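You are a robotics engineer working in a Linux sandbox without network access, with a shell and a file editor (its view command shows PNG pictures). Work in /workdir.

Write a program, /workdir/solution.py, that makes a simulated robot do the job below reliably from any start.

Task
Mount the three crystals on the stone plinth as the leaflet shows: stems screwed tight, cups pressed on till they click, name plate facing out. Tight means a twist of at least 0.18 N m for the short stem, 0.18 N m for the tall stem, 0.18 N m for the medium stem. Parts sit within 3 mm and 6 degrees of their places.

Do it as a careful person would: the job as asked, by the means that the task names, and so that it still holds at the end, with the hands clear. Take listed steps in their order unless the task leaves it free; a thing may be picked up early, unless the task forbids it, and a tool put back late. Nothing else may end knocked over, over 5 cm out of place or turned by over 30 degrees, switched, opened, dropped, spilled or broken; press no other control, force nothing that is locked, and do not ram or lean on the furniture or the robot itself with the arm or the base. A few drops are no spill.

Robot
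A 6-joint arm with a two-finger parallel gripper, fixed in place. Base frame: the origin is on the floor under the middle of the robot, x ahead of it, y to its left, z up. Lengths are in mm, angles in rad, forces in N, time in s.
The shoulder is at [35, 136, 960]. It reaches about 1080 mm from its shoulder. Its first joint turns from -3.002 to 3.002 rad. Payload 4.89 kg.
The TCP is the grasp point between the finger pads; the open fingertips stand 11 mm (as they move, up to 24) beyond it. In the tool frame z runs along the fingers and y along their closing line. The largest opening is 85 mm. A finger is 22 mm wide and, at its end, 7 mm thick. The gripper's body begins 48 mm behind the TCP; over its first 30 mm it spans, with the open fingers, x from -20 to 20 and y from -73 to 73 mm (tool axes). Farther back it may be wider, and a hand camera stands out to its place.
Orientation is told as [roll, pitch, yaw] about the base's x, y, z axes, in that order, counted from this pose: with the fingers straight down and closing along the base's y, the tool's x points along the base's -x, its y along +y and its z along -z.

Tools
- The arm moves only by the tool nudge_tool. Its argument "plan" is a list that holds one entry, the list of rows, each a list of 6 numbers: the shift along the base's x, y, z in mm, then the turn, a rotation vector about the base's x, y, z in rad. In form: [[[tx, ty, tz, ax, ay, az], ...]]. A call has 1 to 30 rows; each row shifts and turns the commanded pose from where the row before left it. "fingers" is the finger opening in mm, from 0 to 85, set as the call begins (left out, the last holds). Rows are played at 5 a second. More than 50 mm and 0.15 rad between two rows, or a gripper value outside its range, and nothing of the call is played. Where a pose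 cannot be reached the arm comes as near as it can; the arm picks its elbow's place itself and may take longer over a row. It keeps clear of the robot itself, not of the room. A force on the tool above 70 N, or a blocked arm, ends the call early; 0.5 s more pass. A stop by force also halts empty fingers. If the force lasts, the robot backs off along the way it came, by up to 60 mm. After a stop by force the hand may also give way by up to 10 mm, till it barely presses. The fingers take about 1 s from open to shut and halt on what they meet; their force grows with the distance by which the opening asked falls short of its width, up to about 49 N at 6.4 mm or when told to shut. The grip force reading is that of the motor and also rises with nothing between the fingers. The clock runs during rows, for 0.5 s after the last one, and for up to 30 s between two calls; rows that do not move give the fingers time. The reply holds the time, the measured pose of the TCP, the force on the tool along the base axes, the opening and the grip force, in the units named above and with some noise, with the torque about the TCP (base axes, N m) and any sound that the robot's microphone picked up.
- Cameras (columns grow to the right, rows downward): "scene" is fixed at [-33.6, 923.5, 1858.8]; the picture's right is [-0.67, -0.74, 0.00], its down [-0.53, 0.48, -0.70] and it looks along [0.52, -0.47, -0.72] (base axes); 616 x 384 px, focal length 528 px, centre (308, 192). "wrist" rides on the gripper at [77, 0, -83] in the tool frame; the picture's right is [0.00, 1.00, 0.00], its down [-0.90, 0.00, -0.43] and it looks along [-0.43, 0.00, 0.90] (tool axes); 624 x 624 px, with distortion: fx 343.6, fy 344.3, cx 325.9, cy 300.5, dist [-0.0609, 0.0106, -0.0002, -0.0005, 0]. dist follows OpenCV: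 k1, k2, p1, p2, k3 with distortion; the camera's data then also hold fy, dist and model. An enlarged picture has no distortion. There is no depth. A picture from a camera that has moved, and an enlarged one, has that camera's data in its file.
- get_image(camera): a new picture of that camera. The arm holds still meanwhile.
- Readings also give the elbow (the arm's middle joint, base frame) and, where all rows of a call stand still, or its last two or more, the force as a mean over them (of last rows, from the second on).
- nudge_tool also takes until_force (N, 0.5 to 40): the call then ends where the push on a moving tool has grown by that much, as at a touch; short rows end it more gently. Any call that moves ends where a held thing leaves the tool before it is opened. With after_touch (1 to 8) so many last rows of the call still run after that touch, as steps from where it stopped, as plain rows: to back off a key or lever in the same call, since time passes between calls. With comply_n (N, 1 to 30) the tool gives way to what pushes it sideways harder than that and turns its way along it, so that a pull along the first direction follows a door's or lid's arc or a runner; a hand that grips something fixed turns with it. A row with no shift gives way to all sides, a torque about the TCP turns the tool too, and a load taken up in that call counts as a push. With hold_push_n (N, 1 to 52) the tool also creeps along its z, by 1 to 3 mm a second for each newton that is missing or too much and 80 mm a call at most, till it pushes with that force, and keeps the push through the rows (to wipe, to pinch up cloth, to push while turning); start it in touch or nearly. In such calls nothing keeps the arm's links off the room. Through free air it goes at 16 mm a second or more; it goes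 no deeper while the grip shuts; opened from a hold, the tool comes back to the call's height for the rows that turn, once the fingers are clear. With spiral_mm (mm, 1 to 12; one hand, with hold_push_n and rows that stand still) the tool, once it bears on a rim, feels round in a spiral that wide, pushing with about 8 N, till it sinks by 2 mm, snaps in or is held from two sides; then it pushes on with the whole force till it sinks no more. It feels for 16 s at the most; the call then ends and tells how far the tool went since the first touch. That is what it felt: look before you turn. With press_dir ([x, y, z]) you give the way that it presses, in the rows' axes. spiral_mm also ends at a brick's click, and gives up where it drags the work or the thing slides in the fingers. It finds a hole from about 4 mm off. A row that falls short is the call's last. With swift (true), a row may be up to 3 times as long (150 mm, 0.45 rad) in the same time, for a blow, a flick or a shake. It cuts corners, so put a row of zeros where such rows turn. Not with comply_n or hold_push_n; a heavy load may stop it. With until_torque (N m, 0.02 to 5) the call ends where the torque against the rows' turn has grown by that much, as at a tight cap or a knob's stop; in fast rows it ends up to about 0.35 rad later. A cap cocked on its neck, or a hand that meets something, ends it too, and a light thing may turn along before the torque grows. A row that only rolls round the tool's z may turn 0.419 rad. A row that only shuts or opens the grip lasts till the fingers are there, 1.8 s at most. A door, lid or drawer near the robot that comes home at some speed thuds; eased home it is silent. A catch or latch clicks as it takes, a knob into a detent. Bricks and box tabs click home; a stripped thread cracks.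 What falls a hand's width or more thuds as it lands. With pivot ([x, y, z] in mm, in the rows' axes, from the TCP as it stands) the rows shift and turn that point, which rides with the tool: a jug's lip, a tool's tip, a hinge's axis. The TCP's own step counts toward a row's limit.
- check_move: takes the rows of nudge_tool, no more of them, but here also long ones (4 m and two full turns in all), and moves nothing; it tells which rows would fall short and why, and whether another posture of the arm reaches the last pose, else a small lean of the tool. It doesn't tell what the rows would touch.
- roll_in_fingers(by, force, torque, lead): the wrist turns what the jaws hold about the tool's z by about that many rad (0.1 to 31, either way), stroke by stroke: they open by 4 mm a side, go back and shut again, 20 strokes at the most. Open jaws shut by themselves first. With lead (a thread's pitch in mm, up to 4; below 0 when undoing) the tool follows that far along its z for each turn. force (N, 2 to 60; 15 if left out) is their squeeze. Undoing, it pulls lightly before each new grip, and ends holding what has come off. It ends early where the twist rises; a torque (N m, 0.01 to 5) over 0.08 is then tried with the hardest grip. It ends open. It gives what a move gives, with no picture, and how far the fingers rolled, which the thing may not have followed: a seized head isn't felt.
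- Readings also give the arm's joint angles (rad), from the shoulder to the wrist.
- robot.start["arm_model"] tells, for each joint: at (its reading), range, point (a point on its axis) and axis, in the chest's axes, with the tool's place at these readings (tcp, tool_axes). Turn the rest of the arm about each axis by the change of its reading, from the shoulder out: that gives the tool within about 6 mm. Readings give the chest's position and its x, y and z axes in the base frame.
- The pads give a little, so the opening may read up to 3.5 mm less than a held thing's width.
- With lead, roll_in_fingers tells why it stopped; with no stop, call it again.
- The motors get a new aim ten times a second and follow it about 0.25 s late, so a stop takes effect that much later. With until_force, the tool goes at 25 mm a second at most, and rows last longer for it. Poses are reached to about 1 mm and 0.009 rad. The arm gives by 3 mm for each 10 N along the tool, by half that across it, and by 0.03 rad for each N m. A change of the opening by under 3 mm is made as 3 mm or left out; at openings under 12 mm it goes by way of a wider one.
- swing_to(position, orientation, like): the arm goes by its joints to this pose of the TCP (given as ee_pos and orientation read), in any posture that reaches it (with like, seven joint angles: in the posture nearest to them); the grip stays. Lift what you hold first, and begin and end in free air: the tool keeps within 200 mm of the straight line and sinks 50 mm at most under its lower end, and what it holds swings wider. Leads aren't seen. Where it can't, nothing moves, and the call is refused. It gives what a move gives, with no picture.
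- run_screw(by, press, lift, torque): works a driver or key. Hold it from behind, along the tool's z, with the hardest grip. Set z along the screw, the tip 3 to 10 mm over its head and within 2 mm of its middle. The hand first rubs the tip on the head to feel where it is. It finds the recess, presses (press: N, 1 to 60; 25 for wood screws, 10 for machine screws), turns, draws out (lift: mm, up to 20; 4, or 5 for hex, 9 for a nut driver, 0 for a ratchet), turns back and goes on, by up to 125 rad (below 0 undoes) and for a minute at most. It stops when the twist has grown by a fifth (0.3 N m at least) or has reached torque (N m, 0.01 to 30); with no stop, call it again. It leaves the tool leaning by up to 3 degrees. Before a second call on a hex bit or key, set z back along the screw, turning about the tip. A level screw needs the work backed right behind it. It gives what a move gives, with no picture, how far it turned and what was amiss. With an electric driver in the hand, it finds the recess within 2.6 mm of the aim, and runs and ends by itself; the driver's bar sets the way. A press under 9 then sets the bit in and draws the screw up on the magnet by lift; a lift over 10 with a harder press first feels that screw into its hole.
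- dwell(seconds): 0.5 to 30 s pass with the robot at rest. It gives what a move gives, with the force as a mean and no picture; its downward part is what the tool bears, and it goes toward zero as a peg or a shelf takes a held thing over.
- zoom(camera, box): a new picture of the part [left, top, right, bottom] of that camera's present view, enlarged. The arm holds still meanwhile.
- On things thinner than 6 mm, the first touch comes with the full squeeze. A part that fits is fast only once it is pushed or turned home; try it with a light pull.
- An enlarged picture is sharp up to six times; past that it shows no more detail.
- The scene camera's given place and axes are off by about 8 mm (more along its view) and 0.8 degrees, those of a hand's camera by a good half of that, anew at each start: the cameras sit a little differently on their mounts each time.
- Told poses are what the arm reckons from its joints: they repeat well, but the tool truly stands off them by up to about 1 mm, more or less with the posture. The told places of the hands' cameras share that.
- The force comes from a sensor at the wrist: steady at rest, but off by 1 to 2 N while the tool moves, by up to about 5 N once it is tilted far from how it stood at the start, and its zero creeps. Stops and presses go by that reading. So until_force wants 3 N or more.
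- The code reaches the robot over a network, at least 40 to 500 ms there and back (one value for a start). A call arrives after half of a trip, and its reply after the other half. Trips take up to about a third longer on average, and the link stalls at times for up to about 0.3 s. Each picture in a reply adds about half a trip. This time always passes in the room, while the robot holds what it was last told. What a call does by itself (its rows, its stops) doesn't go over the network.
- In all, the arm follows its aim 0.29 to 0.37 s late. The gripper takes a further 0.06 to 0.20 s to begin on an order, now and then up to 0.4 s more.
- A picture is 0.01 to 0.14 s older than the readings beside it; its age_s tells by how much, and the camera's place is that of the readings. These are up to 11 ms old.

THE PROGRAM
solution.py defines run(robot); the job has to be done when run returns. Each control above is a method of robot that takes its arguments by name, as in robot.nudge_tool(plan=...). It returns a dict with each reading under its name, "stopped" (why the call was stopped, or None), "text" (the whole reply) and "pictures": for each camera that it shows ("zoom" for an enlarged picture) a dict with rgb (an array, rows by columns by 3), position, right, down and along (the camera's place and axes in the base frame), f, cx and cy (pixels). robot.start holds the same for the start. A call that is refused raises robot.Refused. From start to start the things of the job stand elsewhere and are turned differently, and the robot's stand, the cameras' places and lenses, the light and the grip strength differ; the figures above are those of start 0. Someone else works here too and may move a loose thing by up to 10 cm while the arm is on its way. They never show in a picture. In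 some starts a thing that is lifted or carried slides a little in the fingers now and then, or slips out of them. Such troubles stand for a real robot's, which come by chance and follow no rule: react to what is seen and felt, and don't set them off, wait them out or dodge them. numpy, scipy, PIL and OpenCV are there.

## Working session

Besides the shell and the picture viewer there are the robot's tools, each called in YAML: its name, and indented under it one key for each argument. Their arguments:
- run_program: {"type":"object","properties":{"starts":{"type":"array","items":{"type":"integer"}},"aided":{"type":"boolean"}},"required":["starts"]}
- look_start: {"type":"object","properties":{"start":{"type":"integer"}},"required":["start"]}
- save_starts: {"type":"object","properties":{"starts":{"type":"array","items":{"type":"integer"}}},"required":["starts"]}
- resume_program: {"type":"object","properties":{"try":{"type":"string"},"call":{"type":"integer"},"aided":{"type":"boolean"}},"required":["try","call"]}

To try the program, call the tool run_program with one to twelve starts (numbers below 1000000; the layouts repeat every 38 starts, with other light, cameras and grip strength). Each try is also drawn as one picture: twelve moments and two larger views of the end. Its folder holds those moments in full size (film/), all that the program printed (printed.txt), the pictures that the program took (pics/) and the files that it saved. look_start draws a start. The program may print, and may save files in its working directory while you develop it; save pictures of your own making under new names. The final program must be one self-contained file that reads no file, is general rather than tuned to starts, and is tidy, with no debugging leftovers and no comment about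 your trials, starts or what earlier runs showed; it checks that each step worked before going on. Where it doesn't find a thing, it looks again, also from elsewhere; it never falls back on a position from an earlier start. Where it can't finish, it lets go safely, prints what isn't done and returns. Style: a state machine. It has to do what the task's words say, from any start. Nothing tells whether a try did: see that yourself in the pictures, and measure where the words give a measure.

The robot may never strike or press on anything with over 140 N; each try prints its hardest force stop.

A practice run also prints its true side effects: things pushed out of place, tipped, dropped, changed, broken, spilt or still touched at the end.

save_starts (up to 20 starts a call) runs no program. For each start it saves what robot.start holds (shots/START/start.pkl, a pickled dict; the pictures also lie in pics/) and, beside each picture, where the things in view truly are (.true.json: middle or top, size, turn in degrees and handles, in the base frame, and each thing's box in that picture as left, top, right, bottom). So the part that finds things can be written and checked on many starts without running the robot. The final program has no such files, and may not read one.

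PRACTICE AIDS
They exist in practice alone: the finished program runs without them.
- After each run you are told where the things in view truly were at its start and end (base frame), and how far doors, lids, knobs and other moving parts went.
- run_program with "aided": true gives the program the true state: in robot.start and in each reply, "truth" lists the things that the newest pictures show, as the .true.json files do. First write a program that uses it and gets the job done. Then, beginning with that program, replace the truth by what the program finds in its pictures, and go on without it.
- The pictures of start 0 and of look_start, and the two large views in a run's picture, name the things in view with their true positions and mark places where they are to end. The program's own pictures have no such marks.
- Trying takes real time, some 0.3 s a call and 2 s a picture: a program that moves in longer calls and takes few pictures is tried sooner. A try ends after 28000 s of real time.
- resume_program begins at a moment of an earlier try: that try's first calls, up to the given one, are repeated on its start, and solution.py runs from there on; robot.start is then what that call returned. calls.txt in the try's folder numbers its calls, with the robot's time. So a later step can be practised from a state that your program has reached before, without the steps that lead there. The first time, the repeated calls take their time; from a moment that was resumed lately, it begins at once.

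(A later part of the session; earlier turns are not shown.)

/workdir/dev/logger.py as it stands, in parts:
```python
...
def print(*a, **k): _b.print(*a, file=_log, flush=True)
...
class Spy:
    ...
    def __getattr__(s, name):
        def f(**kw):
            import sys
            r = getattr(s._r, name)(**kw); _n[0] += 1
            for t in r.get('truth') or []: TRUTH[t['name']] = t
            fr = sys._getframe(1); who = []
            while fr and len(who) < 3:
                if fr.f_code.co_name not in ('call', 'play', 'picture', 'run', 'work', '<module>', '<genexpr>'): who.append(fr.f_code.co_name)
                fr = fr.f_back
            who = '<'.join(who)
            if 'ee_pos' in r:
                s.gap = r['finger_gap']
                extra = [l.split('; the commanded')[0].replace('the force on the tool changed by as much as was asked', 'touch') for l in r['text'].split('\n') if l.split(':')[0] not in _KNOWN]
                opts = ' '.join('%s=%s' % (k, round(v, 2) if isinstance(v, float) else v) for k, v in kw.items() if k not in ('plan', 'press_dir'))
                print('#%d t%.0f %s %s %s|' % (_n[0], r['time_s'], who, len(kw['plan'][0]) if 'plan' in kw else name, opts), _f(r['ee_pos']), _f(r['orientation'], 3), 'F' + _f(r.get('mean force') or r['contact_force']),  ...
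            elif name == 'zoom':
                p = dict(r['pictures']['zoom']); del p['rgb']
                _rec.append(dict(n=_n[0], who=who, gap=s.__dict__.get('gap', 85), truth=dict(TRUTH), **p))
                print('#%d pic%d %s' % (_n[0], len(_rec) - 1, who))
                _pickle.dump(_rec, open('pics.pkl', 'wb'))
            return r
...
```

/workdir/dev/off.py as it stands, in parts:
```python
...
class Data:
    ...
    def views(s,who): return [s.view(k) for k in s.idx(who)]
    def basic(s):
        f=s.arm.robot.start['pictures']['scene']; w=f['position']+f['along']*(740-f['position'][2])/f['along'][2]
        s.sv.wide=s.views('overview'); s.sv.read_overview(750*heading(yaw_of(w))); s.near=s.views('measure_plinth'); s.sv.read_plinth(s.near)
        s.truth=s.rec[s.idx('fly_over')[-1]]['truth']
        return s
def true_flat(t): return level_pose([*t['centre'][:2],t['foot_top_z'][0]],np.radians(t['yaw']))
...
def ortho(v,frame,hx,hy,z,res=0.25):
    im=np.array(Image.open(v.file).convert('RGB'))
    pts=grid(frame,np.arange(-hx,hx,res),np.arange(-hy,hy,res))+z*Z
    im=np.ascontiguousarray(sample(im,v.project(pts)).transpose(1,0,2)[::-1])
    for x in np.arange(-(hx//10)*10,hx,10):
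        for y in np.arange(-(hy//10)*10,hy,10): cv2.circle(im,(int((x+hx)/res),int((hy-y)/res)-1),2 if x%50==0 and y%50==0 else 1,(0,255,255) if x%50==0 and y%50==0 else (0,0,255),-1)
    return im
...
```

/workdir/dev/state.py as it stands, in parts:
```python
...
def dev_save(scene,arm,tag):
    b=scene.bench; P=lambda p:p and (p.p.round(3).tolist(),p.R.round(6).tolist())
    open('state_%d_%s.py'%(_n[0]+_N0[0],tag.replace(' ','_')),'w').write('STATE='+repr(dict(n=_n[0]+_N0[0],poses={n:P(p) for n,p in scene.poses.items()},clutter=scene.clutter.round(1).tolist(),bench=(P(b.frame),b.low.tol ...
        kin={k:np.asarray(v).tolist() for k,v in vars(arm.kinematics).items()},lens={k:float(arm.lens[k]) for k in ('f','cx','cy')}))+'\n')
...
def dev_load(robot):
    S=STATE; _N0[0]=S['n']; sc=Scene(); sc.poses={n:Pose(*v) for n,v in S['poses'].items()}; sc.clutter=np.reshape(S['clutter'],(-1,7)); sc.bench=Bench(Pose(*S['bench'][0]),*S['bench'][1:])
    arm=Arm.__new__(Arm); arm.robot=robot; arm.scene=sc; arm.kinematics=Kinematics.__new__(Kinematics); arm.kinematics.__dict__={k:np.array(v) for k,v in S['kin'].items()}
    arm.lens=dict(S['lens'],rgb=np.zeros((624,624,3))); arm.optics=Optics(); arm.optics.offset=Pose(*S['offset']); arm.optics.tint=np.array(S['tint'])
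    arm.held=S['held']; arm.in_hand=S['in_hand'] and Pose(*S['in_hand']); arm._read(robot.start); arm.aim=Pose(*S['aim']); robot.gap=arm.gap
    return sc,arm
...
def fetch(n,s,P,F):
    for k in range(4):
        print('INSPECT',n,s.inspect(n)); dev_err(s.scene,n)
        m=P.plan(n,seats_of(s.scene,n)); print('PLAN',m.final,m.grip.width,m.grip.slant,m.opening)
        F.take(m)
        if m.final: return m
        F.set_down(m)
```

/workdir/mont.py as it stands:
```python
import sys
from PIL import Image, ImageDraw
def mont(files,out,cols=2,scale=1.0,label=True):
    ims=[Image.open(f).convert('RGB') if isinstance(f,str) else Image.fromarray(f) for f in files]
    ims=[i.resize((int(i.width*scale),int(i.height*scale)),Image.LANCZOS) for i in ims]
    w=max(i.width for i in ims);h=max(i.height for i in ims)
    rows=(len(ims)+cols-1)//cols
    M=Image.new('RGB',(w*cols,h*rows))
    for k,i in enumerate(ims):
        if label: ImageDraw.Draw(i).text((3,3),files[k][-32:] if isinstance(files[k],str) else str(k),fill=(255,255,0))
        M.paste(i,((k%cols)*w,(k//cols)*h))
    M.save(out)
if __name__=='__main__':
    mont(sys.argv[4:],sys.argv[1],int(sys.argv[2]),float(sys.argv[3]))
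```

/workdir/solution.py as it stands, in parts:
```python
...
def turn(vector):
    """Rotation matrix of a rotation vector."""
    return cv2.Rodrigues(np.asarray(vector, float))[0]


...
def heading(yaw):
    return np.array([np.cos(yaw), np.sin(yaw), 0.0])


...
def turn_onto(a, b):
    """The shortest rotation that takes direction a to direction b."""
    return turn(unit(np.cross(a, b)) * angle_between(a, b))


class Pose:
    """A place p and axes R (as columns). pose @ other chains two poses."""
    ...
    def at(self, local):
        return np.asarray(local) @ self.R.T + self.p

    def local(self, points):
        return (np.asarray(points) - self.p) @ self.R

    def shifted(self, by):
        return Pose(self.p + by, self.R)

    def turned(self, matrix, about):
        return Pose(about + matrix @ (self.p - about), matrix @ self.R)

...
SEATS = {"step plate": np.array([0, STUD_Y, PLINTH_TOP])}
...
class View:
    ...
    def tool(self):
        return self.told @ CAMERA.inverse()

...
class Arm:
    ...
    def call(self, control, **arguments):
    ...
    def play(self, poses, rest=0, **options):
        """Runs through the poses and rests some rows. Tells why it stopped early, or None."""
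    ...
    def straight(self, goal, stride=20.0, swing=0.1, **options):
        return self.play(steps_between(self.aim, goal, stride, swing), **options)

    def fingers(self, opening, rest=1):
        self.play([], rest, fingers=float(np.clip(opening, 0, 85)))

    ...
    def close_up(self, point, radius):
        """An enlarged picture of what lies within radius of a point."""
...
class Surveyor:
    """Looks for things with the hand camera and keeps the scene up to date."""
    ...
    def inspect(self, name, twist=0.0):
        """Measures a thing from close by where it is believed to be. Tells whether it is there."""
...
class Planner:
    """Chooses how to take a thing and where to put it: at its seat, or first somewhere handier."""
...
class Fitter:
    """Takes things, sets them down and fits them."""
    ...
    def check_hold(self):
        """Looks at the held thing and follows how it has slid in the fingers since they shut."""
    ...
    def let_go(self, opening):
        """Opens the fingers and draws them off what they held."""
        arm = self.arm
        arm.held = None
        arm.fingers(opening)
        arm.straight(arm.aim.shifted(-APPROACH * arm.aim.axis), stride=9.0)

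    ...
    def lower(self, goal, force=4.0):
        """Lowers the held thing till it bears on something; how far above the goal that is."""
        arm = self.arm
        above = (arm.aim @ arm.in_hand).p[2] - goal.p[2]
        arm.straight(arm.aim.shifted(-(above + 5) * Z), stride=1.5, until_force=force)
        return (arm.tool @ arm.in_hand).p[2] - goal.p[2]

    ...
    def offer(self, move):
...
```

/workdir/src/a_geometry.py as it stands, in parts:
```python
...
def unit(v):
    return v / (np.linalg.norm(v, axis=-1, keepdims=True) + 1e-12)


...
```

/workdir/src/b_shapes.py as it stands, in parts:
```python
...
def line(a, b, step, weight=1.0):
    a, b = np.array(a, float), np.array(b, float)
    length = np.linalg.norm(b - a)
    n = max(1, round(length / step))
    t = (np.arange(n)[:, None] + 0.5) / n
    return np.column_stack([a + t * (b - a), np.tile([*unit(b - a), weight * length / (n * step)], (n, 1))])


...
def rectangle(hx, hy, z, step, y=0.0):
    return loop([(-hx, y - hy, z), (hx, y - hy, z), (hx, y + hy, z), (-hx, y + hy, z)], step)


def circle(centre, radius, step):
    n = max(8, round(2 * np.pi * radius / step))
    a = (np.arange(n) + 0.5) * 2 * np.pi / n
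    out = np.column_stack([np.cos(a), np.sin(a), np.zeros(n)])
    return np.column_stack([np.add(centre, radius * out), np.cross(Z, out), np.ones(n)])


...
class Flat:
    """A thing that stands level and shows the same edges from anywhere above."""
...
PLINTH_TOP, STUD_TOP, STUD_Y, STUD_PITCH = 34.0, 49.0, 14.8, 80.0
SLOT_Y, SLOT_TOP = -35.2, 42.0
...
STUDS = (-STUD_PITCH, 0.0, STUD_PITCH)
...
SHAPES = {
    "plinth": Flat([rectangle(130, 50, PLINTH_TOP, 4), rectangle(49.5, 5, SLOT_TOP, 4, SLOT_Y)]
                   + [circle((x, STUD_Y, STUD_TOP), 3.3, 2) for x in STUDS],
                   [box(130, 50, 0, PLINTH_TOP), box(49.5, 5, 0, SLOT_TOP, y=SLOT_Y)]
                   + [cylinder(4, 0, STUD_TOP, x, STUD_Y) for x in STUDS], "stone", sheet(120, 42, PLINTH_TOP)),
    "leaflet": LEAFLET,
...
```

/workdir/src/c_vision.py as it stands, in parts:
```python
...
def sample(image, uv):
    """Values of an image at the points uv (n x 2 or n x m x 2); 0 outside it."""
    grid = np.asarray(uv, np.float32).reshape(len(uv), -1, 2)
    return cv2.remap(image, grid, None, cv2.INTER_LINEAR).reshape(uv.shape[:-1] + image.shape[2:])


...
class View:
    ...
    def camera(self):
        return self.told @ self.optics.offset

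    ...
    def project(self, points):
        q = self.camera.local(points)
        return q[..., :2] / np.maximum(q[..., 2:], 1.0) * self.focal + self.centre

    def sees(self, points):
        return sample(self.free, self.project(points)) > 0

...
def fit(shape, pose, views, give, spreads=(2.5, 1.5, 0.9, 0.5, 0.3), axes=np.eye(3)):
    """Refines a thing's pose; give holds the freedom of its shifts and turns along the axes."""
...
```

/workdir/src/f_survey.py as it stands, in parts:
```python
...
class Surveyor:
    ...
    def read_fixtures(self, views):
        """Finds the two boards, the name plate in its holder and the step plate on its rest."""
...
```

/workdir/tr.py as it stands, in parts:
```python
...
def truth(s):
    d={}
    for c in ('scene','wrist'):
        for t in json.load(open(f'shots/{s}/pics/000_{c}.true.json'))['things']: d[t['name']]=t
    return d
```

run_program:
  starts: [20]
  aided: true

```text
start 20: the program ran to its end; ended at 203 s after 124 calls; force stops 0; side effects: cs short is still touched; picture: runs/014_start20/film.png
truly, at the start (base frame, mm): stone plinth middle [760.0, 197.0, 764.0], turned -70.0 degrees; step plate middle [573.0, 271.0, 761.0], turned -98.0 degrees; name plate middle [765.0, -25.0, 765.0], turned -90.0 degrees; rose quartz ball middle [579.0, -161.0, 764.0], turned -93.0 degrees; amethyst point middle [511.0, 38.0, 778.0], turned 180.0 degrees; selenite tower middle [865.0, -130.0, 774.0], turned -20.0 degrees; short stem middle [549.0, 525.0, 753.0], turned 168.0 degrees; claw cup middle [581.0, 645.0, 757.0], turned -136.0 degrees; tall stem middle [781.0, 606.0, 753.0], turned -39.0 degrees; deep cup middle [715.0, 433.0, 766.0], turned -74.0 degrees; medium stem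 middle [702.0, 370.0, 753.0], turned -113.0 degrees; wide cup middle [803.0, 474.0, 753.0], turned 39.0 degrees; plate rest middle [573.0, 271.0, 749.0], turned -98.0 degrees; crystal board middle [690.0, -25.0, 749.0], turned -90.0 degrees; peg board middle [690.0, 485.0, 749.0], turned -90.0 degrees
truly, at the end (base frame, mm): stone plinth middle [760.0, 197.0, 764.0], turned -70.0 degrees; step plate middle [774.0, 202.0, 776.0], turned -70.0 degrees; name plate middle [765.0, -25.0, 765.0], turned -90.0 degrees; rose quartz ball middle [579.0, -161.0, 764.0], turned -93.0 degrees; selenite tower middle [865.0, -130.0, 774.0], turned -20.0 degrees; short stem middle [746.0, 277.0, 811.0], turned 111.0 degrees; claw cup middle [581.0, 645.0, 757.0], turned -136.0 degrees; tall stem middle [781.0, 606.0, 753.0], turned -39.0 degrees; deep cup middle [715.0, 433.0, 766.0], turned -74.0 degrees; medium stem middle [702.0, 370.0, 754.0], turned -113.0 degrees; wide cup middle [803.0, 474.0, 753.0], turned 39.0 degrees; plate rest middle [573.0, 271.0, 749.0], turned -98.0 degrees; peg board middle [690.0, 485.0, 749.0], turned -90.0 degrees; crystal stand leaflet middle [1026.0, 151.0, 873.0], turned -80.0 degrees; crystal board middle [690.0, -25.0, 749.0], turned -90.0 degrees; blue plug middle [698.0, 704.0, 746.0], turned -90.0 degrees
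```

```bash
cd /workdir; d=$(ls -d runs/* | tail -1); ls $d; grep -v '^#' $d/log.txt | cut -c1-300; tail -8 $d/log.txt | cut -c1-220
```

```text
calls.txt
film
film.png
log.txt
pics
pics.pkl
printed.txt
solution.py
state_122_offered.py
state_123_lowered.py
state_51_surveyed.py
state_76_plate.py
{'short stem': 0.465386044696661, 'tall stem': 0.5940260181167099, 'medium stem': 0.5369848506884014, 'claw cup': 0.44338232511377207, 'deep cup': 0.6150653722131342, 'wide cup': 0.5589941868603185, 'rose quartz ball': 0.8939508605679332, 'amethyst point': 0.6408187889337, 'selenite tower': 0.657206
INSPECT step plate True
ERR step plate [-0.1 -0.2  0.2] 0 0 z [759.0, 764.0] yaw -98.0
PLAN True 44 0.0 60
LAST LOOK step plate [0.06 0.33 0.  ] 0.841211723257509
HOLD step plate [-0.55 -0.64 -0.5 ] [ 0.    -0.001  0.   ] 0.79
HOLD step plate [-0.54 -0.4  -0.33] [ 0.    -0.001  0.   ] 0.87
PLINTH [0.74 0.54 0.  ] 0.23874692614076062
LOWER 2.2300525036600902
INSPECT short stem True
ERR short stem [ 0.5  0.1 -0.1] 95 95 z [734.0, 772.0] yaw 168.0
PLAN False 25 0.9162978572970231 41
LAST LOOK short stem [-0.07  0.1  -0.  ] 0.8210130708668385
HOLD short stem [-0.64 -0.26  0.2 ] [-0.    -0.013  0.   ] 0.86
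HOLD short stem [-0.8  -0.68  0.27] [-0.    -0.011  0.   ] 0.83
SET DOWN at 0.6391892870740321
INSPECT short stem True
ERR short stem [ 0.2 -0.2  0.1] 0 0 z [740.0, 794.0] yaw 103.0
PLAN True 25 0.0 41
LAST LOOK short stem [0.17 0.1  0.  ] 0.8165879413669895
HOLD short stem [-0.52 -0.51  1.11] [-0.     0.013  0.   ] 0.8
HOLD short stem [-0.45 -0.73  1.25] [-0.     0.013  0.   ] 0.76
PLINTH [-1.1  -0.45 -0.  ] 0.6306458627439607
LOWER 5.397672599765542
HOLD short stem [-0.2  -0.64  1.27] [ 0.     0.018 -0.   ] 0.79
{'name': 'short stem', 'centre': [746.0, 277.0, 811.0], 'size': [29.0, 29.0, 54.0], 'yaw': 111.0, 'tilt': 0, 'foot_top_z': [784.0, 838.0]}
PLINTH [-1.1  -0.45 -0.  ] 0.6306458627439607
#121 t199 straight<offer<_run_code 3 | [746.8,277.6,836.9] [-0.003,0.009,0.077] F[-0.3,0.1,-1.7] M[-0.01,-0.05,0.00] g24.8/46 
#122 t200 settle<offer<_run_code 2 | [746.7,276.5,836.5] [0.003,-0.003,0.077] F[-0.3,-0.6,-1.6] M[0.08,-0.05,-0.01] g24.8/46 
#123 t202 straight<lower<_run_code 14 until_force=4.0| [746.5,276.9,827.4] [0.003,-0.002,0.077] F[-0.2,-0.5,-2.5] M[0.09,-0.01,-0.01] g24.8/46 stopped in row 8: touch
LOWER 5.397672599765542
#124 pic50 close_up<check_hold<_run_code
HOLD short stem [-0.2  -0.64  1.27] [ 0.     0.018 -0.   ] 0.79
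{'name': 'short stem', 'centre': [746.0, 277.0, 811.0], 'size': [29.0, 29.0, 54.0], 'yaw': 111.0, 'tilt': 0, 'foot_top_z': [784.0, 838.0]}
```

```bash
cd /workdir; cat > dev/p2.py <<'EOF'
def tr(arm,n):
    arm.close_up(arm.tool.at(30*Z),70); t=TRUTH[n]; print('TRUE',n,t['centre'],t['yaw'],t['tilt'],t['foot_top_z'],TRUTH['stone plinth']['centre'],TRUTH['stone plinth']['yaw'])
def run(robot):
    robot=Spy(robot); scene,arm=dev_load(robot); s=Surveyor(arm,scene); P=Planner(arm,scene); F=Fitter(arm,scene)
    n=arm.held; arm.held=None
    for k in range(7):
        r=arm.call('roll_in_fingers',by=6.28,lead=1.25,torque=0.25,force=25); tr(arm,n)
        if 'twist' in (r['stopped'] or '') or 'torque' in (r['stopped'] or ''): break
EOF
cat src/[a-h]_*.py dev/logger.py dev/state.py runs/014_start20/state_123_lowered.py dev/p2.py > solution.py
```

```text
(no output)
```

resume_program:
  try: "runs/014_start20"
  call: 123
  aided: true

```text
start 20: the program ran to its end; ended at 338 s after 8 calls; force stops 0; side effects: none; picture: runs/015_start20/film.png
truly, at the start (base frame, mm): stone plinth middle [760.0, 197.0, 764.0], turned -70.0 degrees; step plate middle [573.0, 271.0, 761.0], turned -98.0 degrees; name plate middle [765.0, -25.0, 765.0], turned -90.0 degrees; rose quartz ball middle [579.0, -161.0, 764.0], turned -93.0 degrees; amethyst point middle [511.0, 38.0, 778.0], turned 180.0 degrees; selenite tower middle [865.0, -130.0, 774.0], turned -20.0 degrees; short stem middle [549.0, 525.0, 753.0], turned 168.0 degrees; claw cup middle [581.0, 645.0, 757.0], turned -136.0 degrees; tall stem middle [781.0, 606.0, 753.0], turned -39.0 degrees; deep cup middle [715.0, 433.0, 766.0], turned -74.0 degrees; medium stem middle [702.0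, 370.0, 753.0], turned -113.0 degrees; wide cup middle [803.0, 474.0, 753.0], turned 39.0 degrees; plate rest middle [573.0, 271.0, 749.0], turned -98.0 degrees; crystal board middle [690.0, -25.0, 749.0], turned -90.0 degrees; peg board middle [690.0, 485.0, 749.0], turned -90.0 degrees
truly, at the end (base frame, mm): stone plinth middle [760.0, 197.0, 764.0], turned -70.0 degrees; step plate middle [774.0, 202.0, 776.0], turned -70.0 degrees; name plate middle [765.0, -25.0, 765.0], turned -90.0 degrees; rose quartz ball middle [579.0, -161.0, 764.0], turned -93.0 degrees; selenite tower middle [865.0, -130.0, 774.0], turned -20.0 degrees; short stem middle [746.0, 277.0, 806.0], turned 106.0 degrees; claw cup middle [581.0, 645.0, 757.0], turned -136.0 degrees; tall stem middle [781.0, 606.0, 753.0], turned -39.0 degrees; deep cup middle [715.0, 433.0, 766.0], turned -74.0 degrees; medium stem middle [702.0, 370.0, 754.0], turned -113.0 degrees; wide cup middle [803.0, 474.0, 753.0], turned 39.0 degrees; plate rest middle [573.0, 271.0, 749.0], turned -98.0 degrees; peg board middle [690.0, 485.0, 749.0], turned -90.0 degrees; crystal stand leaflet middle [1026.0, 151.0, 873.0], turned -80.0 degrees; crystal board middle [690.0, -25.0, 749.0], turned -90.0 degrees; blue plug middle [698.0, 704.0, 746.0], turned -90.0 degrees
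```

```bash
cd /workdir; d=$(ls -d runs/* | tail -1); cat $d/log.txt | cut -c1-420
```

```text
#1 t233 _run_code<_run_module_as_main roll_in_fingers by=6.28 lead=1.25 torque=0.25 force=25| [746.1,276.8,826.1] [0.007,-0.009,0.088] F[0.3,-0.9,0.3] M[0.14,0.06,-0.01] g37.3/0 fingers rolled: 6.283; strokes: 4
#2 pic0 close_up<tr<_run_code
TRUE short stem [746.0, 277.0, 810.0] 111.0 0 [783.0, 837.0] [760.0, 197.0, 764.0] -70.0
#3 t265 _run_code<_run_module_as_main roll_in_fingers by=6.28 lead=1.25 torque=0.25 force=25| [745.6,276.6,825.3] [0.009,-0.012,0.092] F[-0.2,-0.5,0.4] M[0.07,-0.04,0.00] g37.6/0 fingers rolled: 6.283; strokes: 4
#4 pic1 close_up<tr<_run_code
TRUE short stem [746.0, 277.0, 808.0] 110.0 0 [781.0, 835.0] [760.0, 197.0, 764.0] -70.0
#5 t297 _run_code<_run_module_as_main roll_in_fingers by=6.28 lead=1.25 torque=0.25 force=25| [746.4,276.4,824.1] [0.028,-0.010,0.096] F[0.1,-0.9,-0.0] M[0.15,0.05,-0.01] g37.6/0 fingers rolled: 6.283; strokes: 4
#6 pic2 close_up<tr<_run_code
TRUE short stem [746.0, 277.0, 807.0] 109.0 0 [780.0, 834.0] [760.0, 197.0, 764.0] -70.0
#7 t338 _run_code<_run_module_as_main roll_in_fingers by=6.28 lead=1.25 torque=0.25 force=25| [745.9,276.6,822.9] [0.009,-0.007,0.075] F[-0.2,-0.5,0.3] M[0.05,-0.04,-0.01] g37.6/0 fingers rolled: 5.76; strokes: 5; stopped: the twist at the wrist rose to the torque asked for
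#8 pic3 close_up<tr<_run_code
TRUE short stem [746.0, 277.0, 806.0] 106.0 0 [779.0, 833.0] [760.0, 197.0, 764.0] -70.0
```

```bash
cd /workdir; cat > dev/p2.py <<'EOF'
def tr(arm,n):
    arm.close_up(arm.tool.at(30*Z),70); t=TRUTH[n]; print('TRUE',n,t['centre'],t['yaw'],t['tilt'],t['foot_top_z'],TRUTH['stone plinth']['centre'],TRUTH['stone plinth']['yaw'])
def run(robot):
    robot=Spy(robot); scene,arm=dev_load(robot); s=Surveyor(arm,scene); P=Planner(arm,scene); F=Fitter(arm,scene)
    n=arm.held; arm.held=None
    stem=arm.tool@arm.in_hand; pinch=stem.at(32*Z)
    arm.fingers(36)
    home=Pose(arm.tool.p,turn_onto(arm.tool.axis,-Z)@arm.tool.R).turned(turn(-0.2*np.cross(Z,heading(0.35))),pinch)
    def at(a,sunk): return home.turned(turn(-a*Z),pinch).shifted(-sunk*Z)
    total=0; a=0
    for k in range(9):
        arm.play([at(b,total*0.199) for b in np.linspace(a,-1.5,int((a+1.5)/0.14)+2)],rest=1,swift=True) if k==0 else arm.play([at(b,total*0.199) for b in np.linspace(a,-1.5,10)],rest=2,swift=True)
        arm.fingers(0)
        if k<7:
            st=arm.play([at(b,(total+b+1.5)*0.199) for b in np.linspace(-1.5,1.5,22)[1:]],until_torque=0.1); total+=3; a=1.5
        else:
            for j in range(10):
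                st=arm.play([at(b,(total+b+1.5)*0.199) for b in np.linspace(-1.5+.3*j,-1.2+.3*j,8)[1:]],rest=2,until_torque=0.06)
                if st or abs(arm.moment[2])>0.08: break
            else: total+=3; a=1.5
            if st or abs(arm.moment[2])>0.08:
                tr(arm,n); home=arm.aim
                for j in range(1,25):
                    arm.play([at(0.02*j,0)],rest=2)
                    if abs(arm.moment[2])>0.33: break
                tr(arm,n); arm.fingers(36); tr(arm,n); return
        arm.fingers(36)
EOF
cat src/[a-h]_*.py dev/logger.py dev/state.py runs/014_start20/state_123_lowered.py dev/p2.py > solution.py; sed -i "s/'<genexpr>')/'<genexpr>', '_run_code', '_run_module_as_main')/" dev/logger.py solution.py
```

```text
(no output)
```

resume_program:
  try: "runs/014_start20"
  call: 123
  aided: true

```text
start 20: the program ran to its end; ended at 350 s after 55 calls; force stops 0; side effects: none; picture: runs/016_start20/film.png
truly, at the start (base frame, mm): stone plinth middle [760.0, 197.0, 764.0], turned -70.0 degrees; step plate middle [573.0, 271.0, 761.0], turned -98.0 degrees; name plate middle [765.0, -25.0, 765.0], turned -90.0 degrees; rose quartz ball middle [579.0, -161.0, 764.0], turned -93.0 degrees; amethyst point middle [511.0, 38.0, 778.0], turned 180.0 degrees; selenite tower middle [865.0, -130.0, 774.0], turned -20.0 degrees; short stem middle [549.0, 525.0, 753.0], turned 168.0 degrees; claw cup middle [581.0, 645.0, 757.0], turned -136.0 degrees; tall stem middle [781.0, 606.0, 753.0], turned -39.0 degrees; deep cup middle [715.0, 433.0, 766.0], turned -74.0 degrees; medium stem middle [702.0, 370.0, 753.0], turned -113.0 degrees; wide cup middle [803.0, 474.0, 753.0], turned 39.0 degrees;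 plate rest middle [573.0, 271.0, 749.0], turned -98.0 degrees; crystal board middle [690.0, -25.0, 749.0], turned -90.0 degrees; peg board middle [690.0, 485.0, 749.0], turned -90.0 degrees
truly, at the end (base frame, mm): stone plinth middle [760.0, 197.0, 764.0], turned -70.0 degrees; step plate middle [774.0, 202.0, 776.0], turned -70.0 degrees; name plate middle [765.0, -25.0, 765.0], turned -90.0 degrees; rose quartz ball middle [579.0, -161.0, 764.0], turned -93.0 degrees; selenite tower middle [865.0, -130.0, 774.0], turned -20.0 degrees; short stem middle [746.0, 277.0, 806.0], turned 108.0 degrees; claw cup middle [581.0, 645.0, 757.0], turned -136.0 degrees; tall stem middle [781.0, 606.0, 753.0], turned -39.0 degrees; deep cup middle [715.0, 433.0, 766.0], turned -74.0 degrees; medium stem middle [702.0, 370.0, 754.0], turned -113.0 degrees; wide cup middle [803.0, 474.0, 753.0], turned 39.0 degrees; plate rest middle [573.0, 271.0, 749.0], turned -98.0 degrees; peg board middle [690.0, 485.0, 749.0], turned -90.0 degrees; crystal stand leaflet middle [1026.0, 151.0, 873.0], turned -80.0 degrees; crystal board middle [690.0, -25.0, 749.0], turned -90.0 degrees; blue plug middle [698.0, 704.0, 746.0], turned -90.0 degrees
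```

```bash
cd /workdir; d=$(ls -d runs/* | tail -1); (head -10 $d/log.txt; echo ...; tail -24 $d/log.txt) | cut -c1-220
```

```text
#1 t204 fingers 1 fingers=36.0| [747.3,276.6,827.4] [0.003,-0.002,0.077] F[-0.1,-0.5,-0.1] M[0.03,-0.01,0.01] g36.3/0 
#2 t207  13 swift=True| [748.0,275.6,827.6] [0.054,-0.192,1.578] F[0.3,-1.1,-0.3] M[0.15,0.05,0.00] g36.3/0 
#3 t208 fingers 1 fingers=0.0| [746.9,275.7,827.8] [0.054,-0.192,1.578] F[-2.4,-1.5,0.5] M[0.20,0.04,0.01] g25.1/46 
#4 t214  21 until_torque=0.1| [745.4,278.0,827.2] [0.047,-0.194,-1.422] F[-0.9,0.9,0.8] M[0.07,0.21,0.03] g25.1/46 
#5 t215 fingers 1 fingers=36.0| [745.5,277.8,827.3] [0.054,-0.196,-1.424] F[-0.5,0.3,0.7] M[0.01,-0.09,0.01] g35.6/0 
#6 t218  12 swift=True| [747.8,275.7,826.9] [0.051,-0.194,1.574] F[0.1,-1.3,-0.7] M[0.19,0.07,0.00] g35.6/0 
#7 t220 fingers 1 fingers=0.0| [746.9,275.6,828.1] [0.051,-0.194,1.573] F[-1.9,-1.3,-0.1] M[0.12,0.07,0.00] g25.1/46 
#8 t225  21 until_torque=0.1| [745.4,278.0,827.4] [0.045,-0.194,-1.429] F[-0.2,1.2,0.3] M[-0.02,0.21,0.02] g25.1/46 
#9 t226 fingers 1 fingers=36.0| [745.5,277.7,827.6] [0.054,-0.197,-1.431] F[-0.6,0.6,0.7] M[-0.07,-0.10,0.00] g35.6/0 
#10 t229  12 swift=True| [747.5,275.5,827.9] [0.051,-0.195,1.572] F[0.1,-1.2,-0.6] M[0.18,0.04,-0.01] g35.6/0 
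...
#35 t303  9 until_torque=0.06| [745.0,275.5,827.0] [0.045,-0.194,0.361] F[-0.6,0.8,0.2] M[-0.12,-0.04,0.04] g24.8/46 
#36 t307  9 until_torque=0.06| [744.7,275.9,827.0] [0.045,-0.196,0.065] F[1.4,3.0,0.1] M[-0.61,-0.03,0.00] g24.8/46 
#37 t311  9 until_torque=0.06| [744.6,276.4,827.0] [0.044,-0.195,-0.239] F[-0.8,0.8,0.5] M[-0.35,0.03,-0.01] g24.8/46 
#38 t315  9 until_torque=0.06| [744.6,276.9,826.9] [0.044,-0.192,-0.539] F[-1.0,1.3,-2.3] M[-0.35,0.06,0.01] g24.8/46 
#39 t318  9 until_torque=0.06| [744.8,277.6,827.0] [0.043,-0.194,-0.836] F[-0.1,1.2,-2.0] M[-0.27,0.22,0.02] g24.8/46 
#40 t322  9 until_torque=0.06| [745.1,278.0,826.9] [0.043,-0.194,-1.138] F[0.5,1.5,-2.1] M[-0.24,0.30,0.02] g24.8/46 
#41 t324  9 until_torque=0.06| [745.3,278.3,826.8] [0.046,-0.194,-1.440] F[3.4,1.7,-3.4] M[0.04,0.30,0.03] g24.8/46 
#42 t327 fingers 1 fingers=36.0| [745.2,278.3,826.0] [0.052,-0.197,-1.442] F[-0.1,0.1,0.5] M[0.03,-0.10,0.01] g35.6/0 
#43 t330  12 swift=True| [746.2,277.0,827.3] [0.052,-0.197,1.557] F[0.3,-1.4,-0.6] M[0.18,0.07,0.02] g35.6/0 
#44 t332 fingers 1 fingers=0.0| [747.2,277.0,827.7] [0.049,-0.197,1.557] F[2.3,-1.4,-0.2] M[0.18,0.01,0.02] g25.1/46 
#45 t334  9 until_torque=0.06| [747.2,276.9,827.6] [0.047,-0.192,1.262] F[3.8,-1.2,-0.3] M[0.12,-0.20,0.03] g25.1/46 
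#46 t338  9 until_torque=0.06| [747.1,276.7,827.5] [0.045,-0.192,0.958] F[5.8,-0.6,-0.3] M[0.07,-0.23,0.04] g25.1/46 
#47 t342  9 until_torque=0.06| [746.9,276.5,827.5] [0.043,-0.195,0.655] F[6.5,-1.4,-0.7] M[-0.08,-0.16,0.05] g25.1/46 
#48 t344  9 until_torque=0.06| [746.0,276.0,827.5] [0.038,-0.197,0.447] F[-0.6,-0.4,-0.1] M[-0.16,-0.14,-0.17] g24.8/46 stopped in row 7: the torque grew by the amount asked
#49 pic0 close_up<tr
TRUE short stem [746.0, 277.0, 806.0] 109.0 0 [779.0, 833.0] [760.0, 197.0, 764.0] -70.0
#50 t345  3 | [745.9,276.0,827.5] [0.037,-0.202,0.442] F[-0.7,-0.2,-0.1] M[-0.35,-0.31,0.29] g24.8/46 
#51 t347  3 | [745.9,276.1,827.5] [0.037,-0.199,0.424] F[-0.5,0.0,0.1] M[-0.41,-0.29,0.23] g24.8/46 
#52 t348  3 | [745.9,276.0,827.4] [0.038,-0.199,0.408] F[-0.7,-0.0,0.1] M[-0.38,-0.24,0.37] g24.8/46 
#53 pic1 close_up<tr
TRUE short stem [746.0, 277.0, 806.0] 108.0 0 [779.0, 833.0] [760.0, 197.0, 764.0] -70.0
#54 t350 fingers 1 fingers=36.0| [746.0,276.1,827.5] [0.045,-0.195,0.393] F[-0.5,-0.1,-0.2] M[0.00,-0.05,-0.01] g35.6/0 
#55 pic2 close_up<tr
TRUE short stem [746.0, 277.0, 806.0] 108.0 0 [779.0, 833.0] [760.0, 197.0, 764.0] -70.0
```

```bash
cd /workdir; cat > dev/p2.py <<'EOF'
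def tr(arm,n):
    arm.close_up(arm.tool.at(30*Z),70); t=TRUTH[n]; print('TRUE',n,t['centre'],t['yaw'],t['tilt'],t['foot_top_z'],TRUTH['stone plinth']['centre'],TRUTH['stone plinth']['yaw'])
def run(robot):
    robot=Spy(robot); scene,arm=dev_load(robot); s=Surveyor(arm,scene); P=Planner(arm,scene); F=Fitter(arm,scene)
    n=arm.held; arm.held=None
    arm.call('roll_in_fingers',by=31,lead=1.25,torque=0.25,force=25); tr(arm,n)
    arm.fingers(0); home=arm.aim; L=[]
    for j in range(1,14):
        arm.play([home.turned(turn(-0.015*j*Z),home.p)],rest=2); L.append(round(float(arm.moment[2]),2))
        if j%4==0: tr(arm,n)
        if arm.moment[2]>0.7: break
    print('TORQUES',L); tr(arm,n)
    F.let_go(40); scene.poses[n]=scene.poses['plinth']@Pose(SEATS[n]); print('INSPECT',s.inspect('plinth'),s.inspect(n)); print(scene.poses['plinth'].local(scene.poses[n].p))
    m=fetch('claw cup',s,P,F); goal=F.offer(m); dev_save(scene,arm,'offered'); print('LOWER',F.lower(goal)); tr(arm,m.name)
    arm.play([],10,hold_push_n=50.0,spiral_mm=3.0,press_dir=[0,0,-1]); print('PRESS',(arm.tool@arm.in_hand).p-goal.p,arm.reply['text'].split('elbow')[0][-200:]); tr(arm,m.name); F.check_hold()
    arm.straight(arm.aim.shifted(0.1*Z),rest=2)
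    F.let_go(60); scene.poses[m.name]=goal; print('INSPECT',s.inspect(m.name),scene.poses['plinth'].local(scene.poses[m.name].p)-SEATS[m.name])
    m=fetch('rose quartz ball',s,P,F); goal=F.offer(m); print('LOWER',F.lower(goal)); F.let_go(62); tr(arm,m.name)
    scene.poses[m.name]=goal; print('INSPECT',s.inspect(m.name),scene.poses['plinth'].local(scene.poses[m.name].p)-SEATS[m.name]); arm.fingers(85); dev_save(scene,arm,'ball')
EOF
cat src/[a-h]_*.py dev/logger.py dev/state.py runs/014_start20/state_123_lowered.py dev/p2.py > solution.py
```

```text
(no output)
```

resume_program:
  try: "runs/014_start20"
  call: 123
  aided: true

```text
start 20: the program ran to its end; ended at 427 s after 109 calls; force stops 0; side effects: none; picture: runs/017_start20/film.png
truly, at the start (base frame, mm): stone plinth middle [760.0, 197.0, 764.0], turned -70.0 degrees; step plate middle [573.0, 271.0, 761.0], turned -98.0 degrees; name plate middle [765.0, -25.0, 765.0], turned -90.0 degrees; rose quartz ball middle [579.0, -161.0, 764.0], turned -93.0 degrees; amethyst point middle [511.0, 38.0, 778.0], turned 180.0 degrees; selenite tower middle [865.0, -130.0, 774.0], turned -20.0 degrees; short stem middle [549.0, 525.0, 753.0], turned 168.0 degrees; claw cup middle [581.0, 645.0, 757.0], turned -136.0 degrees; tall stem middle [781.0, 606.0, 753.0], turned -39.0 degrees; deep cup middle [715.0, 433.0, 766.0], turned -74.0 degrees; medium stem middle [702.0, 370.0, 753.0], turned -113.0 degrees; wide cup middle [803.0, 474.0, 753.0], turned 39.0 degrees; plate rest middle [573.0, 271.0, 749.0], turned -98.0 degrees; crystal board middle [690.0, -25.0, 749.0], turned -90.0 degrees; peg board middle [690.0, 485.0, 749.0], turned -90.0 degrees
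truly, at the end (base frame, mm): stone plinth middle [760.0, 197.0, 764.0], turned -70.0 degrees; step plate middle [774.0, 202.0, 776.0], turned -70.0 degrees; name plate middle [765.0, -25.0, 765.0], turned -90.0 degrees; rose quartz ball middle [746.0, 277.0, 866.0], turned -59.0 degrees; amethyst point middle [511.0, 38.0, 778.0], turned 180.0 degrees; selenite tower middle [865.0, -130.0, 774.0], turned -20.0 degrees; short stem middle [746.0, 277.0, 807.0], turned 139.0 degrees; claw cup middle [746.0, 277.0, 842.0], turned -176.0 degrees; tall stem middle [781.0, 606.0, 753.0], turned -39.0 degrees; deep cup middle [715.0, 433.0, 766.0], turned -74.0 degrees; medium stem middle [702.0, 370.0, 754.0], turned -113.0 degrees; wide cup middle [803.0, 474.0, 753.0], turned 39.0 degrees; peg board middle [690.0, 485.0, 749.0], turned -90.0 degrees; plate rest middle [573.0, 271.0, 749.0], turned -98.0 degrees; crystal stand leaflet middle [1026.0, 151.0, 873.0], turned -80.0 degrees; blue plug middle [698.0, 704.0, 746.0], turned -90.0 degrees
```

```bash
cd /workdir; d=$(ls -d runs/* | tail -1); grep -E -A1 'hold_push|heard' $d/log.txt | cut -c1-420;  grep -v '^#' $d/log.txt | cut -c1-200
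```

```text
#60 t358  10 hold_push_n=50.0 spiral_mm=3.0| [746.1,276.9,851.0] [-0.002,0.007,1.122] F[-1.5,-0.9,11.1] M[0.23,0.09,0.01] g43.6/40 the tool went since the first touch: [-0.4, 0.1, -1.4]; heard: snap; stopped in row 10: it sank and bears again, or is held from two sides
PRESS [-0.92917759  0.18347895  1.72684297]  1.122]
TRUE short stem [746.0, 277.0, 807.0] 151.0 0 [780.0, 834.0] [760.0, 197.0, 764.0] -70.0
TRUE short stem [746.0, 277.0, 807.0] 147.0 0 [780.0, 834.0] [760.0, 197.0, 764.0] -70.0
TRUE short stem [746.0, 277.0, 807.0] 144.0 0 [780.0, 834.0] [760.0, 197.0, 764.0] -70.0
TRUE short stem [746.0, 277.0, 807.0] 140.0 0 [780.0, 834.0] [760.0, 197.0, 764.0] -70.0
TORQUES [-0.03, 0.0, -0.02, 0.0, -0.01, 0.02, 0.03, 0.01, 0.01, 0.0, 0.01, 0.03, 0.02]
TRUE short stem [746.0, 277.0, 807.0] 139.0 0 [780.0, 834.0] [760.0, 197.0, 764.0] -70.0
INSPECT True True
[-79.97460198  13.73307051  40.67541251]
INSPECT claw cup True
ERR claw cup [ 0.  -0.3  0.3] 0 0 z [740.0, 774.0] yaw -136.0
PLAN True 42 0.0 58
LAST LOOK claw cup [0.56 0.74 0.  ] 0.7959802140135795
HOLD claw cup [ 0.33 -0.62  0.41] [-0.     0.056  0.   ] 0.8
HOLD claw cup [ 0.01 -0.67  0.85] [-0.     0.055  0.   ] 0.76
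PLINTH [ 0.06  0.14 -0.  ] 0.5277033126889586
LOWER 8.726929667053469
TRUE claw cup [747.0, 277.0, 849.0] -176.0 0 [832.0, 866.0] [760.0, 197.0, 764.0] -70.0
PRESS [-0.92917759  0.18347895  1.72684297]  1.122]
contact_force: [-3.1, -1.0, 1.9]
mean force: [-1.48, -0.87, 11.05]
moment: [0.23, 0.09, 0.01]
finger_gap: 43.6
finger_force: 40.5
joint angles: [0.204, 0.728, 0.0, 1.332, 2.058, 1.576, -0.92]

TRUE claw cup [746.0, 277.0, 842.0] -176.0 0 [825.0, 859.0] [760.0, 197.0, 764.0] -70.0
HOLD claw cup [ 0.27 -0.74 -0.79] [-0.    0.03  0.  ] 0.78
INSPECT True [ 0.00204068 -0.70554887  1.92735439]
INSPECT rose quartz ball True
ERR rose quartz ball [-0.2 -0.8  0.1] 0 0 z [740.0, 788.0] yaw -93.0
PLAN True 48 0.0 64
LAST LOOK rose quartz ball [-0.09 -0.07  0.  ] 0.9405087601985813
HOLD rose quartz ball [ 0.2  -0.46 -0.33] [ 0. -0.  0.] 0.91
HOLD rose quartz ball [ 0.03 -0.66  0.03] [-0.  0. -0.] 0.91
PLINTH [-0.79 -0.28 -0.  ] 0.6949664065081171
LOWER 7.481184371362929
TRUE rose quartz ball [746.0, 277.0, 866.0] -59.0 9 [837.0, 894.0] [760.0, 197.0, 764.0] -70.0
INSPECT True [ 0.04210237 -0.96537799  4.15842046]
```

```bash
cd /workdir; head -1 runs/017_start20/log.txt | cut -c1-400; cat > /tmp/t.py <<'EOF'
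exec(open('dev/off.py').read())
P=SHAPES['plinth']
mk=lambda e:Flat(e,P.solids,'stone',P.patch)
parts=dict(rect=mk([rectangle(130,50,34,4)]),studs=mk([circle((x,STUD_Y,STUD_TOP),3.3,1) for x in STUDS]),slot=mk([rectangle(49.5,5,SLOT_TOP,2,SLOT_Y)]),front=mk([line((-125,-50,34),(125,-50,34),3)]),back=mk([line((-125,50,34),(125,50,34),3)]))
R={k:[] for k in parts}; T=[]
for d in glob.glob('runs/013_start*'):
    D=Data(d).basic(); p=D.scene.poses['plinth']; T.append(p.local(true_flat(D.truth['stone plinth']).p))
    for k,sh in parts.items(): R[k].append(p.local(fit(sh,p,D.near,(3,3,3,0,0,0),(1,.7,.5,.4,.3)).p))
for k in R: print(k,np.mean(R[k],0),np.std(R[k],0))
print('truth',np.mean(T,0),np.std(T,0))
EOF
python /tmp/t.py; python mont.py pics/m.png 4 0.5 $(ls runs/017_start20/pics/*zoom.png | tail -22 | sed -n '1p;2p;5p;7p;16p;18p;20p;22p')
```

```text
#1 t270  roll_in_fingers by=31 lead=1.25 torque=0.25 force=25| [745.9,276.8,823.9] [0.010,-0.012,-2.354] F[0.4,-0.6,0.5] M[0.11,0.04,0.00] g37.6/0 fingers rolled: 18.151; strokes: 7
rect [ 0.    0.13 -0.09] [0.02 0.08 0.05]
studs [-0.01 -0.61 -0.05] [0.08 0.17 0.18]
slot [-0.86 -0.42  0.96] [0.41 0.55 1.43]
front [ 0.    0.15 -0.27] [0.   0.11 0.15]
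back [ 0.    0.09 -0.14] [0.   0.1  0.22]
truth [0.05 0.26 0.75] [0.67 0.41 0.42]
```

View /workdir/pics/m.png

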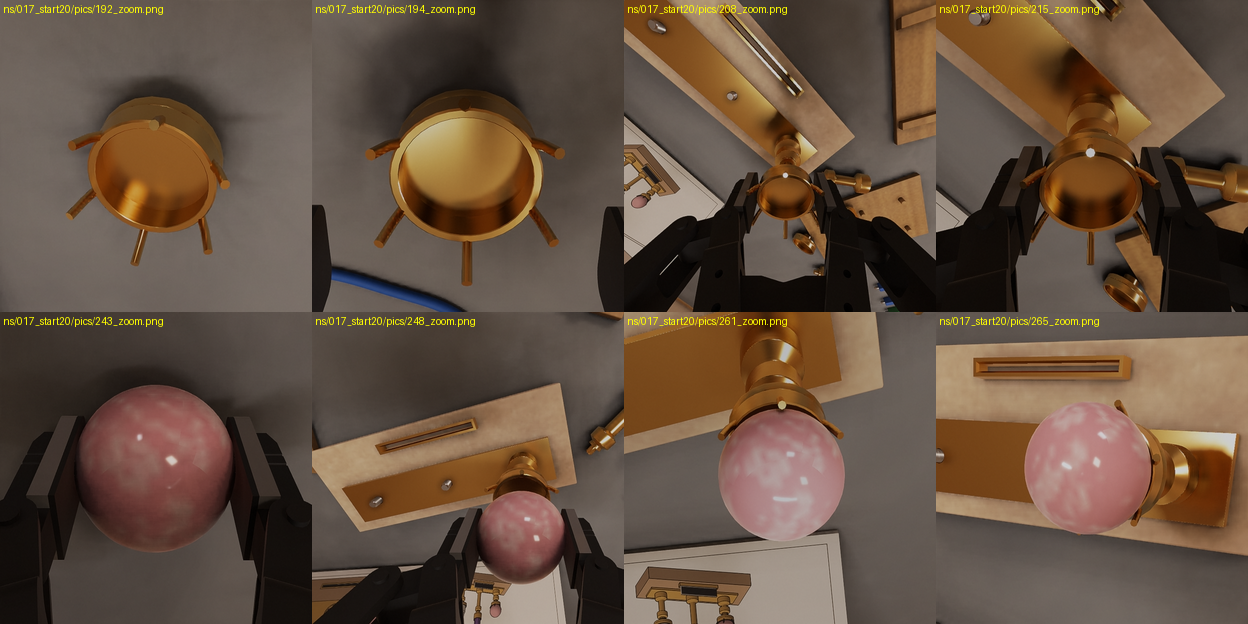

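```bash
cd /workdir
cat > /tmp/t.py <<'EOF'
exec(open('dev/off.py').read())
D=Data('runs/013_start20').basic(); p=D.scene.poses['plinth']@Pose((0,-36,0))
ims=[ortho(v,p,55,12,42,0.1) for v in D.near[:6:2]]
mont(ims,'pics/m.png',1,label=False)
E=Data('runs/013_start19').basic(); V=E.views('fly_over')+E.near; E.sv.read_fixtures(V); n=E.scene.poses['name plate']
for v in V:
    pts=n.at([(x,0,z) for x in np.linspace(-38,38,80) for z in np.linspace(14,25,8)])
    if v.sees(pts).mean()>.9:
        t=sample(v.tones,v.project(pts)); print(round(unit(n.local(v.camera.p))[1],2),np.percentile(t[:,0],[10,50,90]),np.percentile(t[:,1],[10,50,90]))
EOF
python /tmp/t.py
```

```text
-0.33 [4.12 4.24 4.45] [0.83 0.97 1.07]
-0.33 [3.96 4.08 4.32] [0.81 0.95 1.05]
-0.29 [4.18 4.29 4.43] [0.78 0.95 1.04]
0.07 [3.94 4.05 4.13] [0.52 0.7  0.86]
0.08 [4.01 4.24 4.56] [0.3  0.46 0.72]
0.07 [4.75 5.05 5.28] [0.16 0.25 0.44]
```

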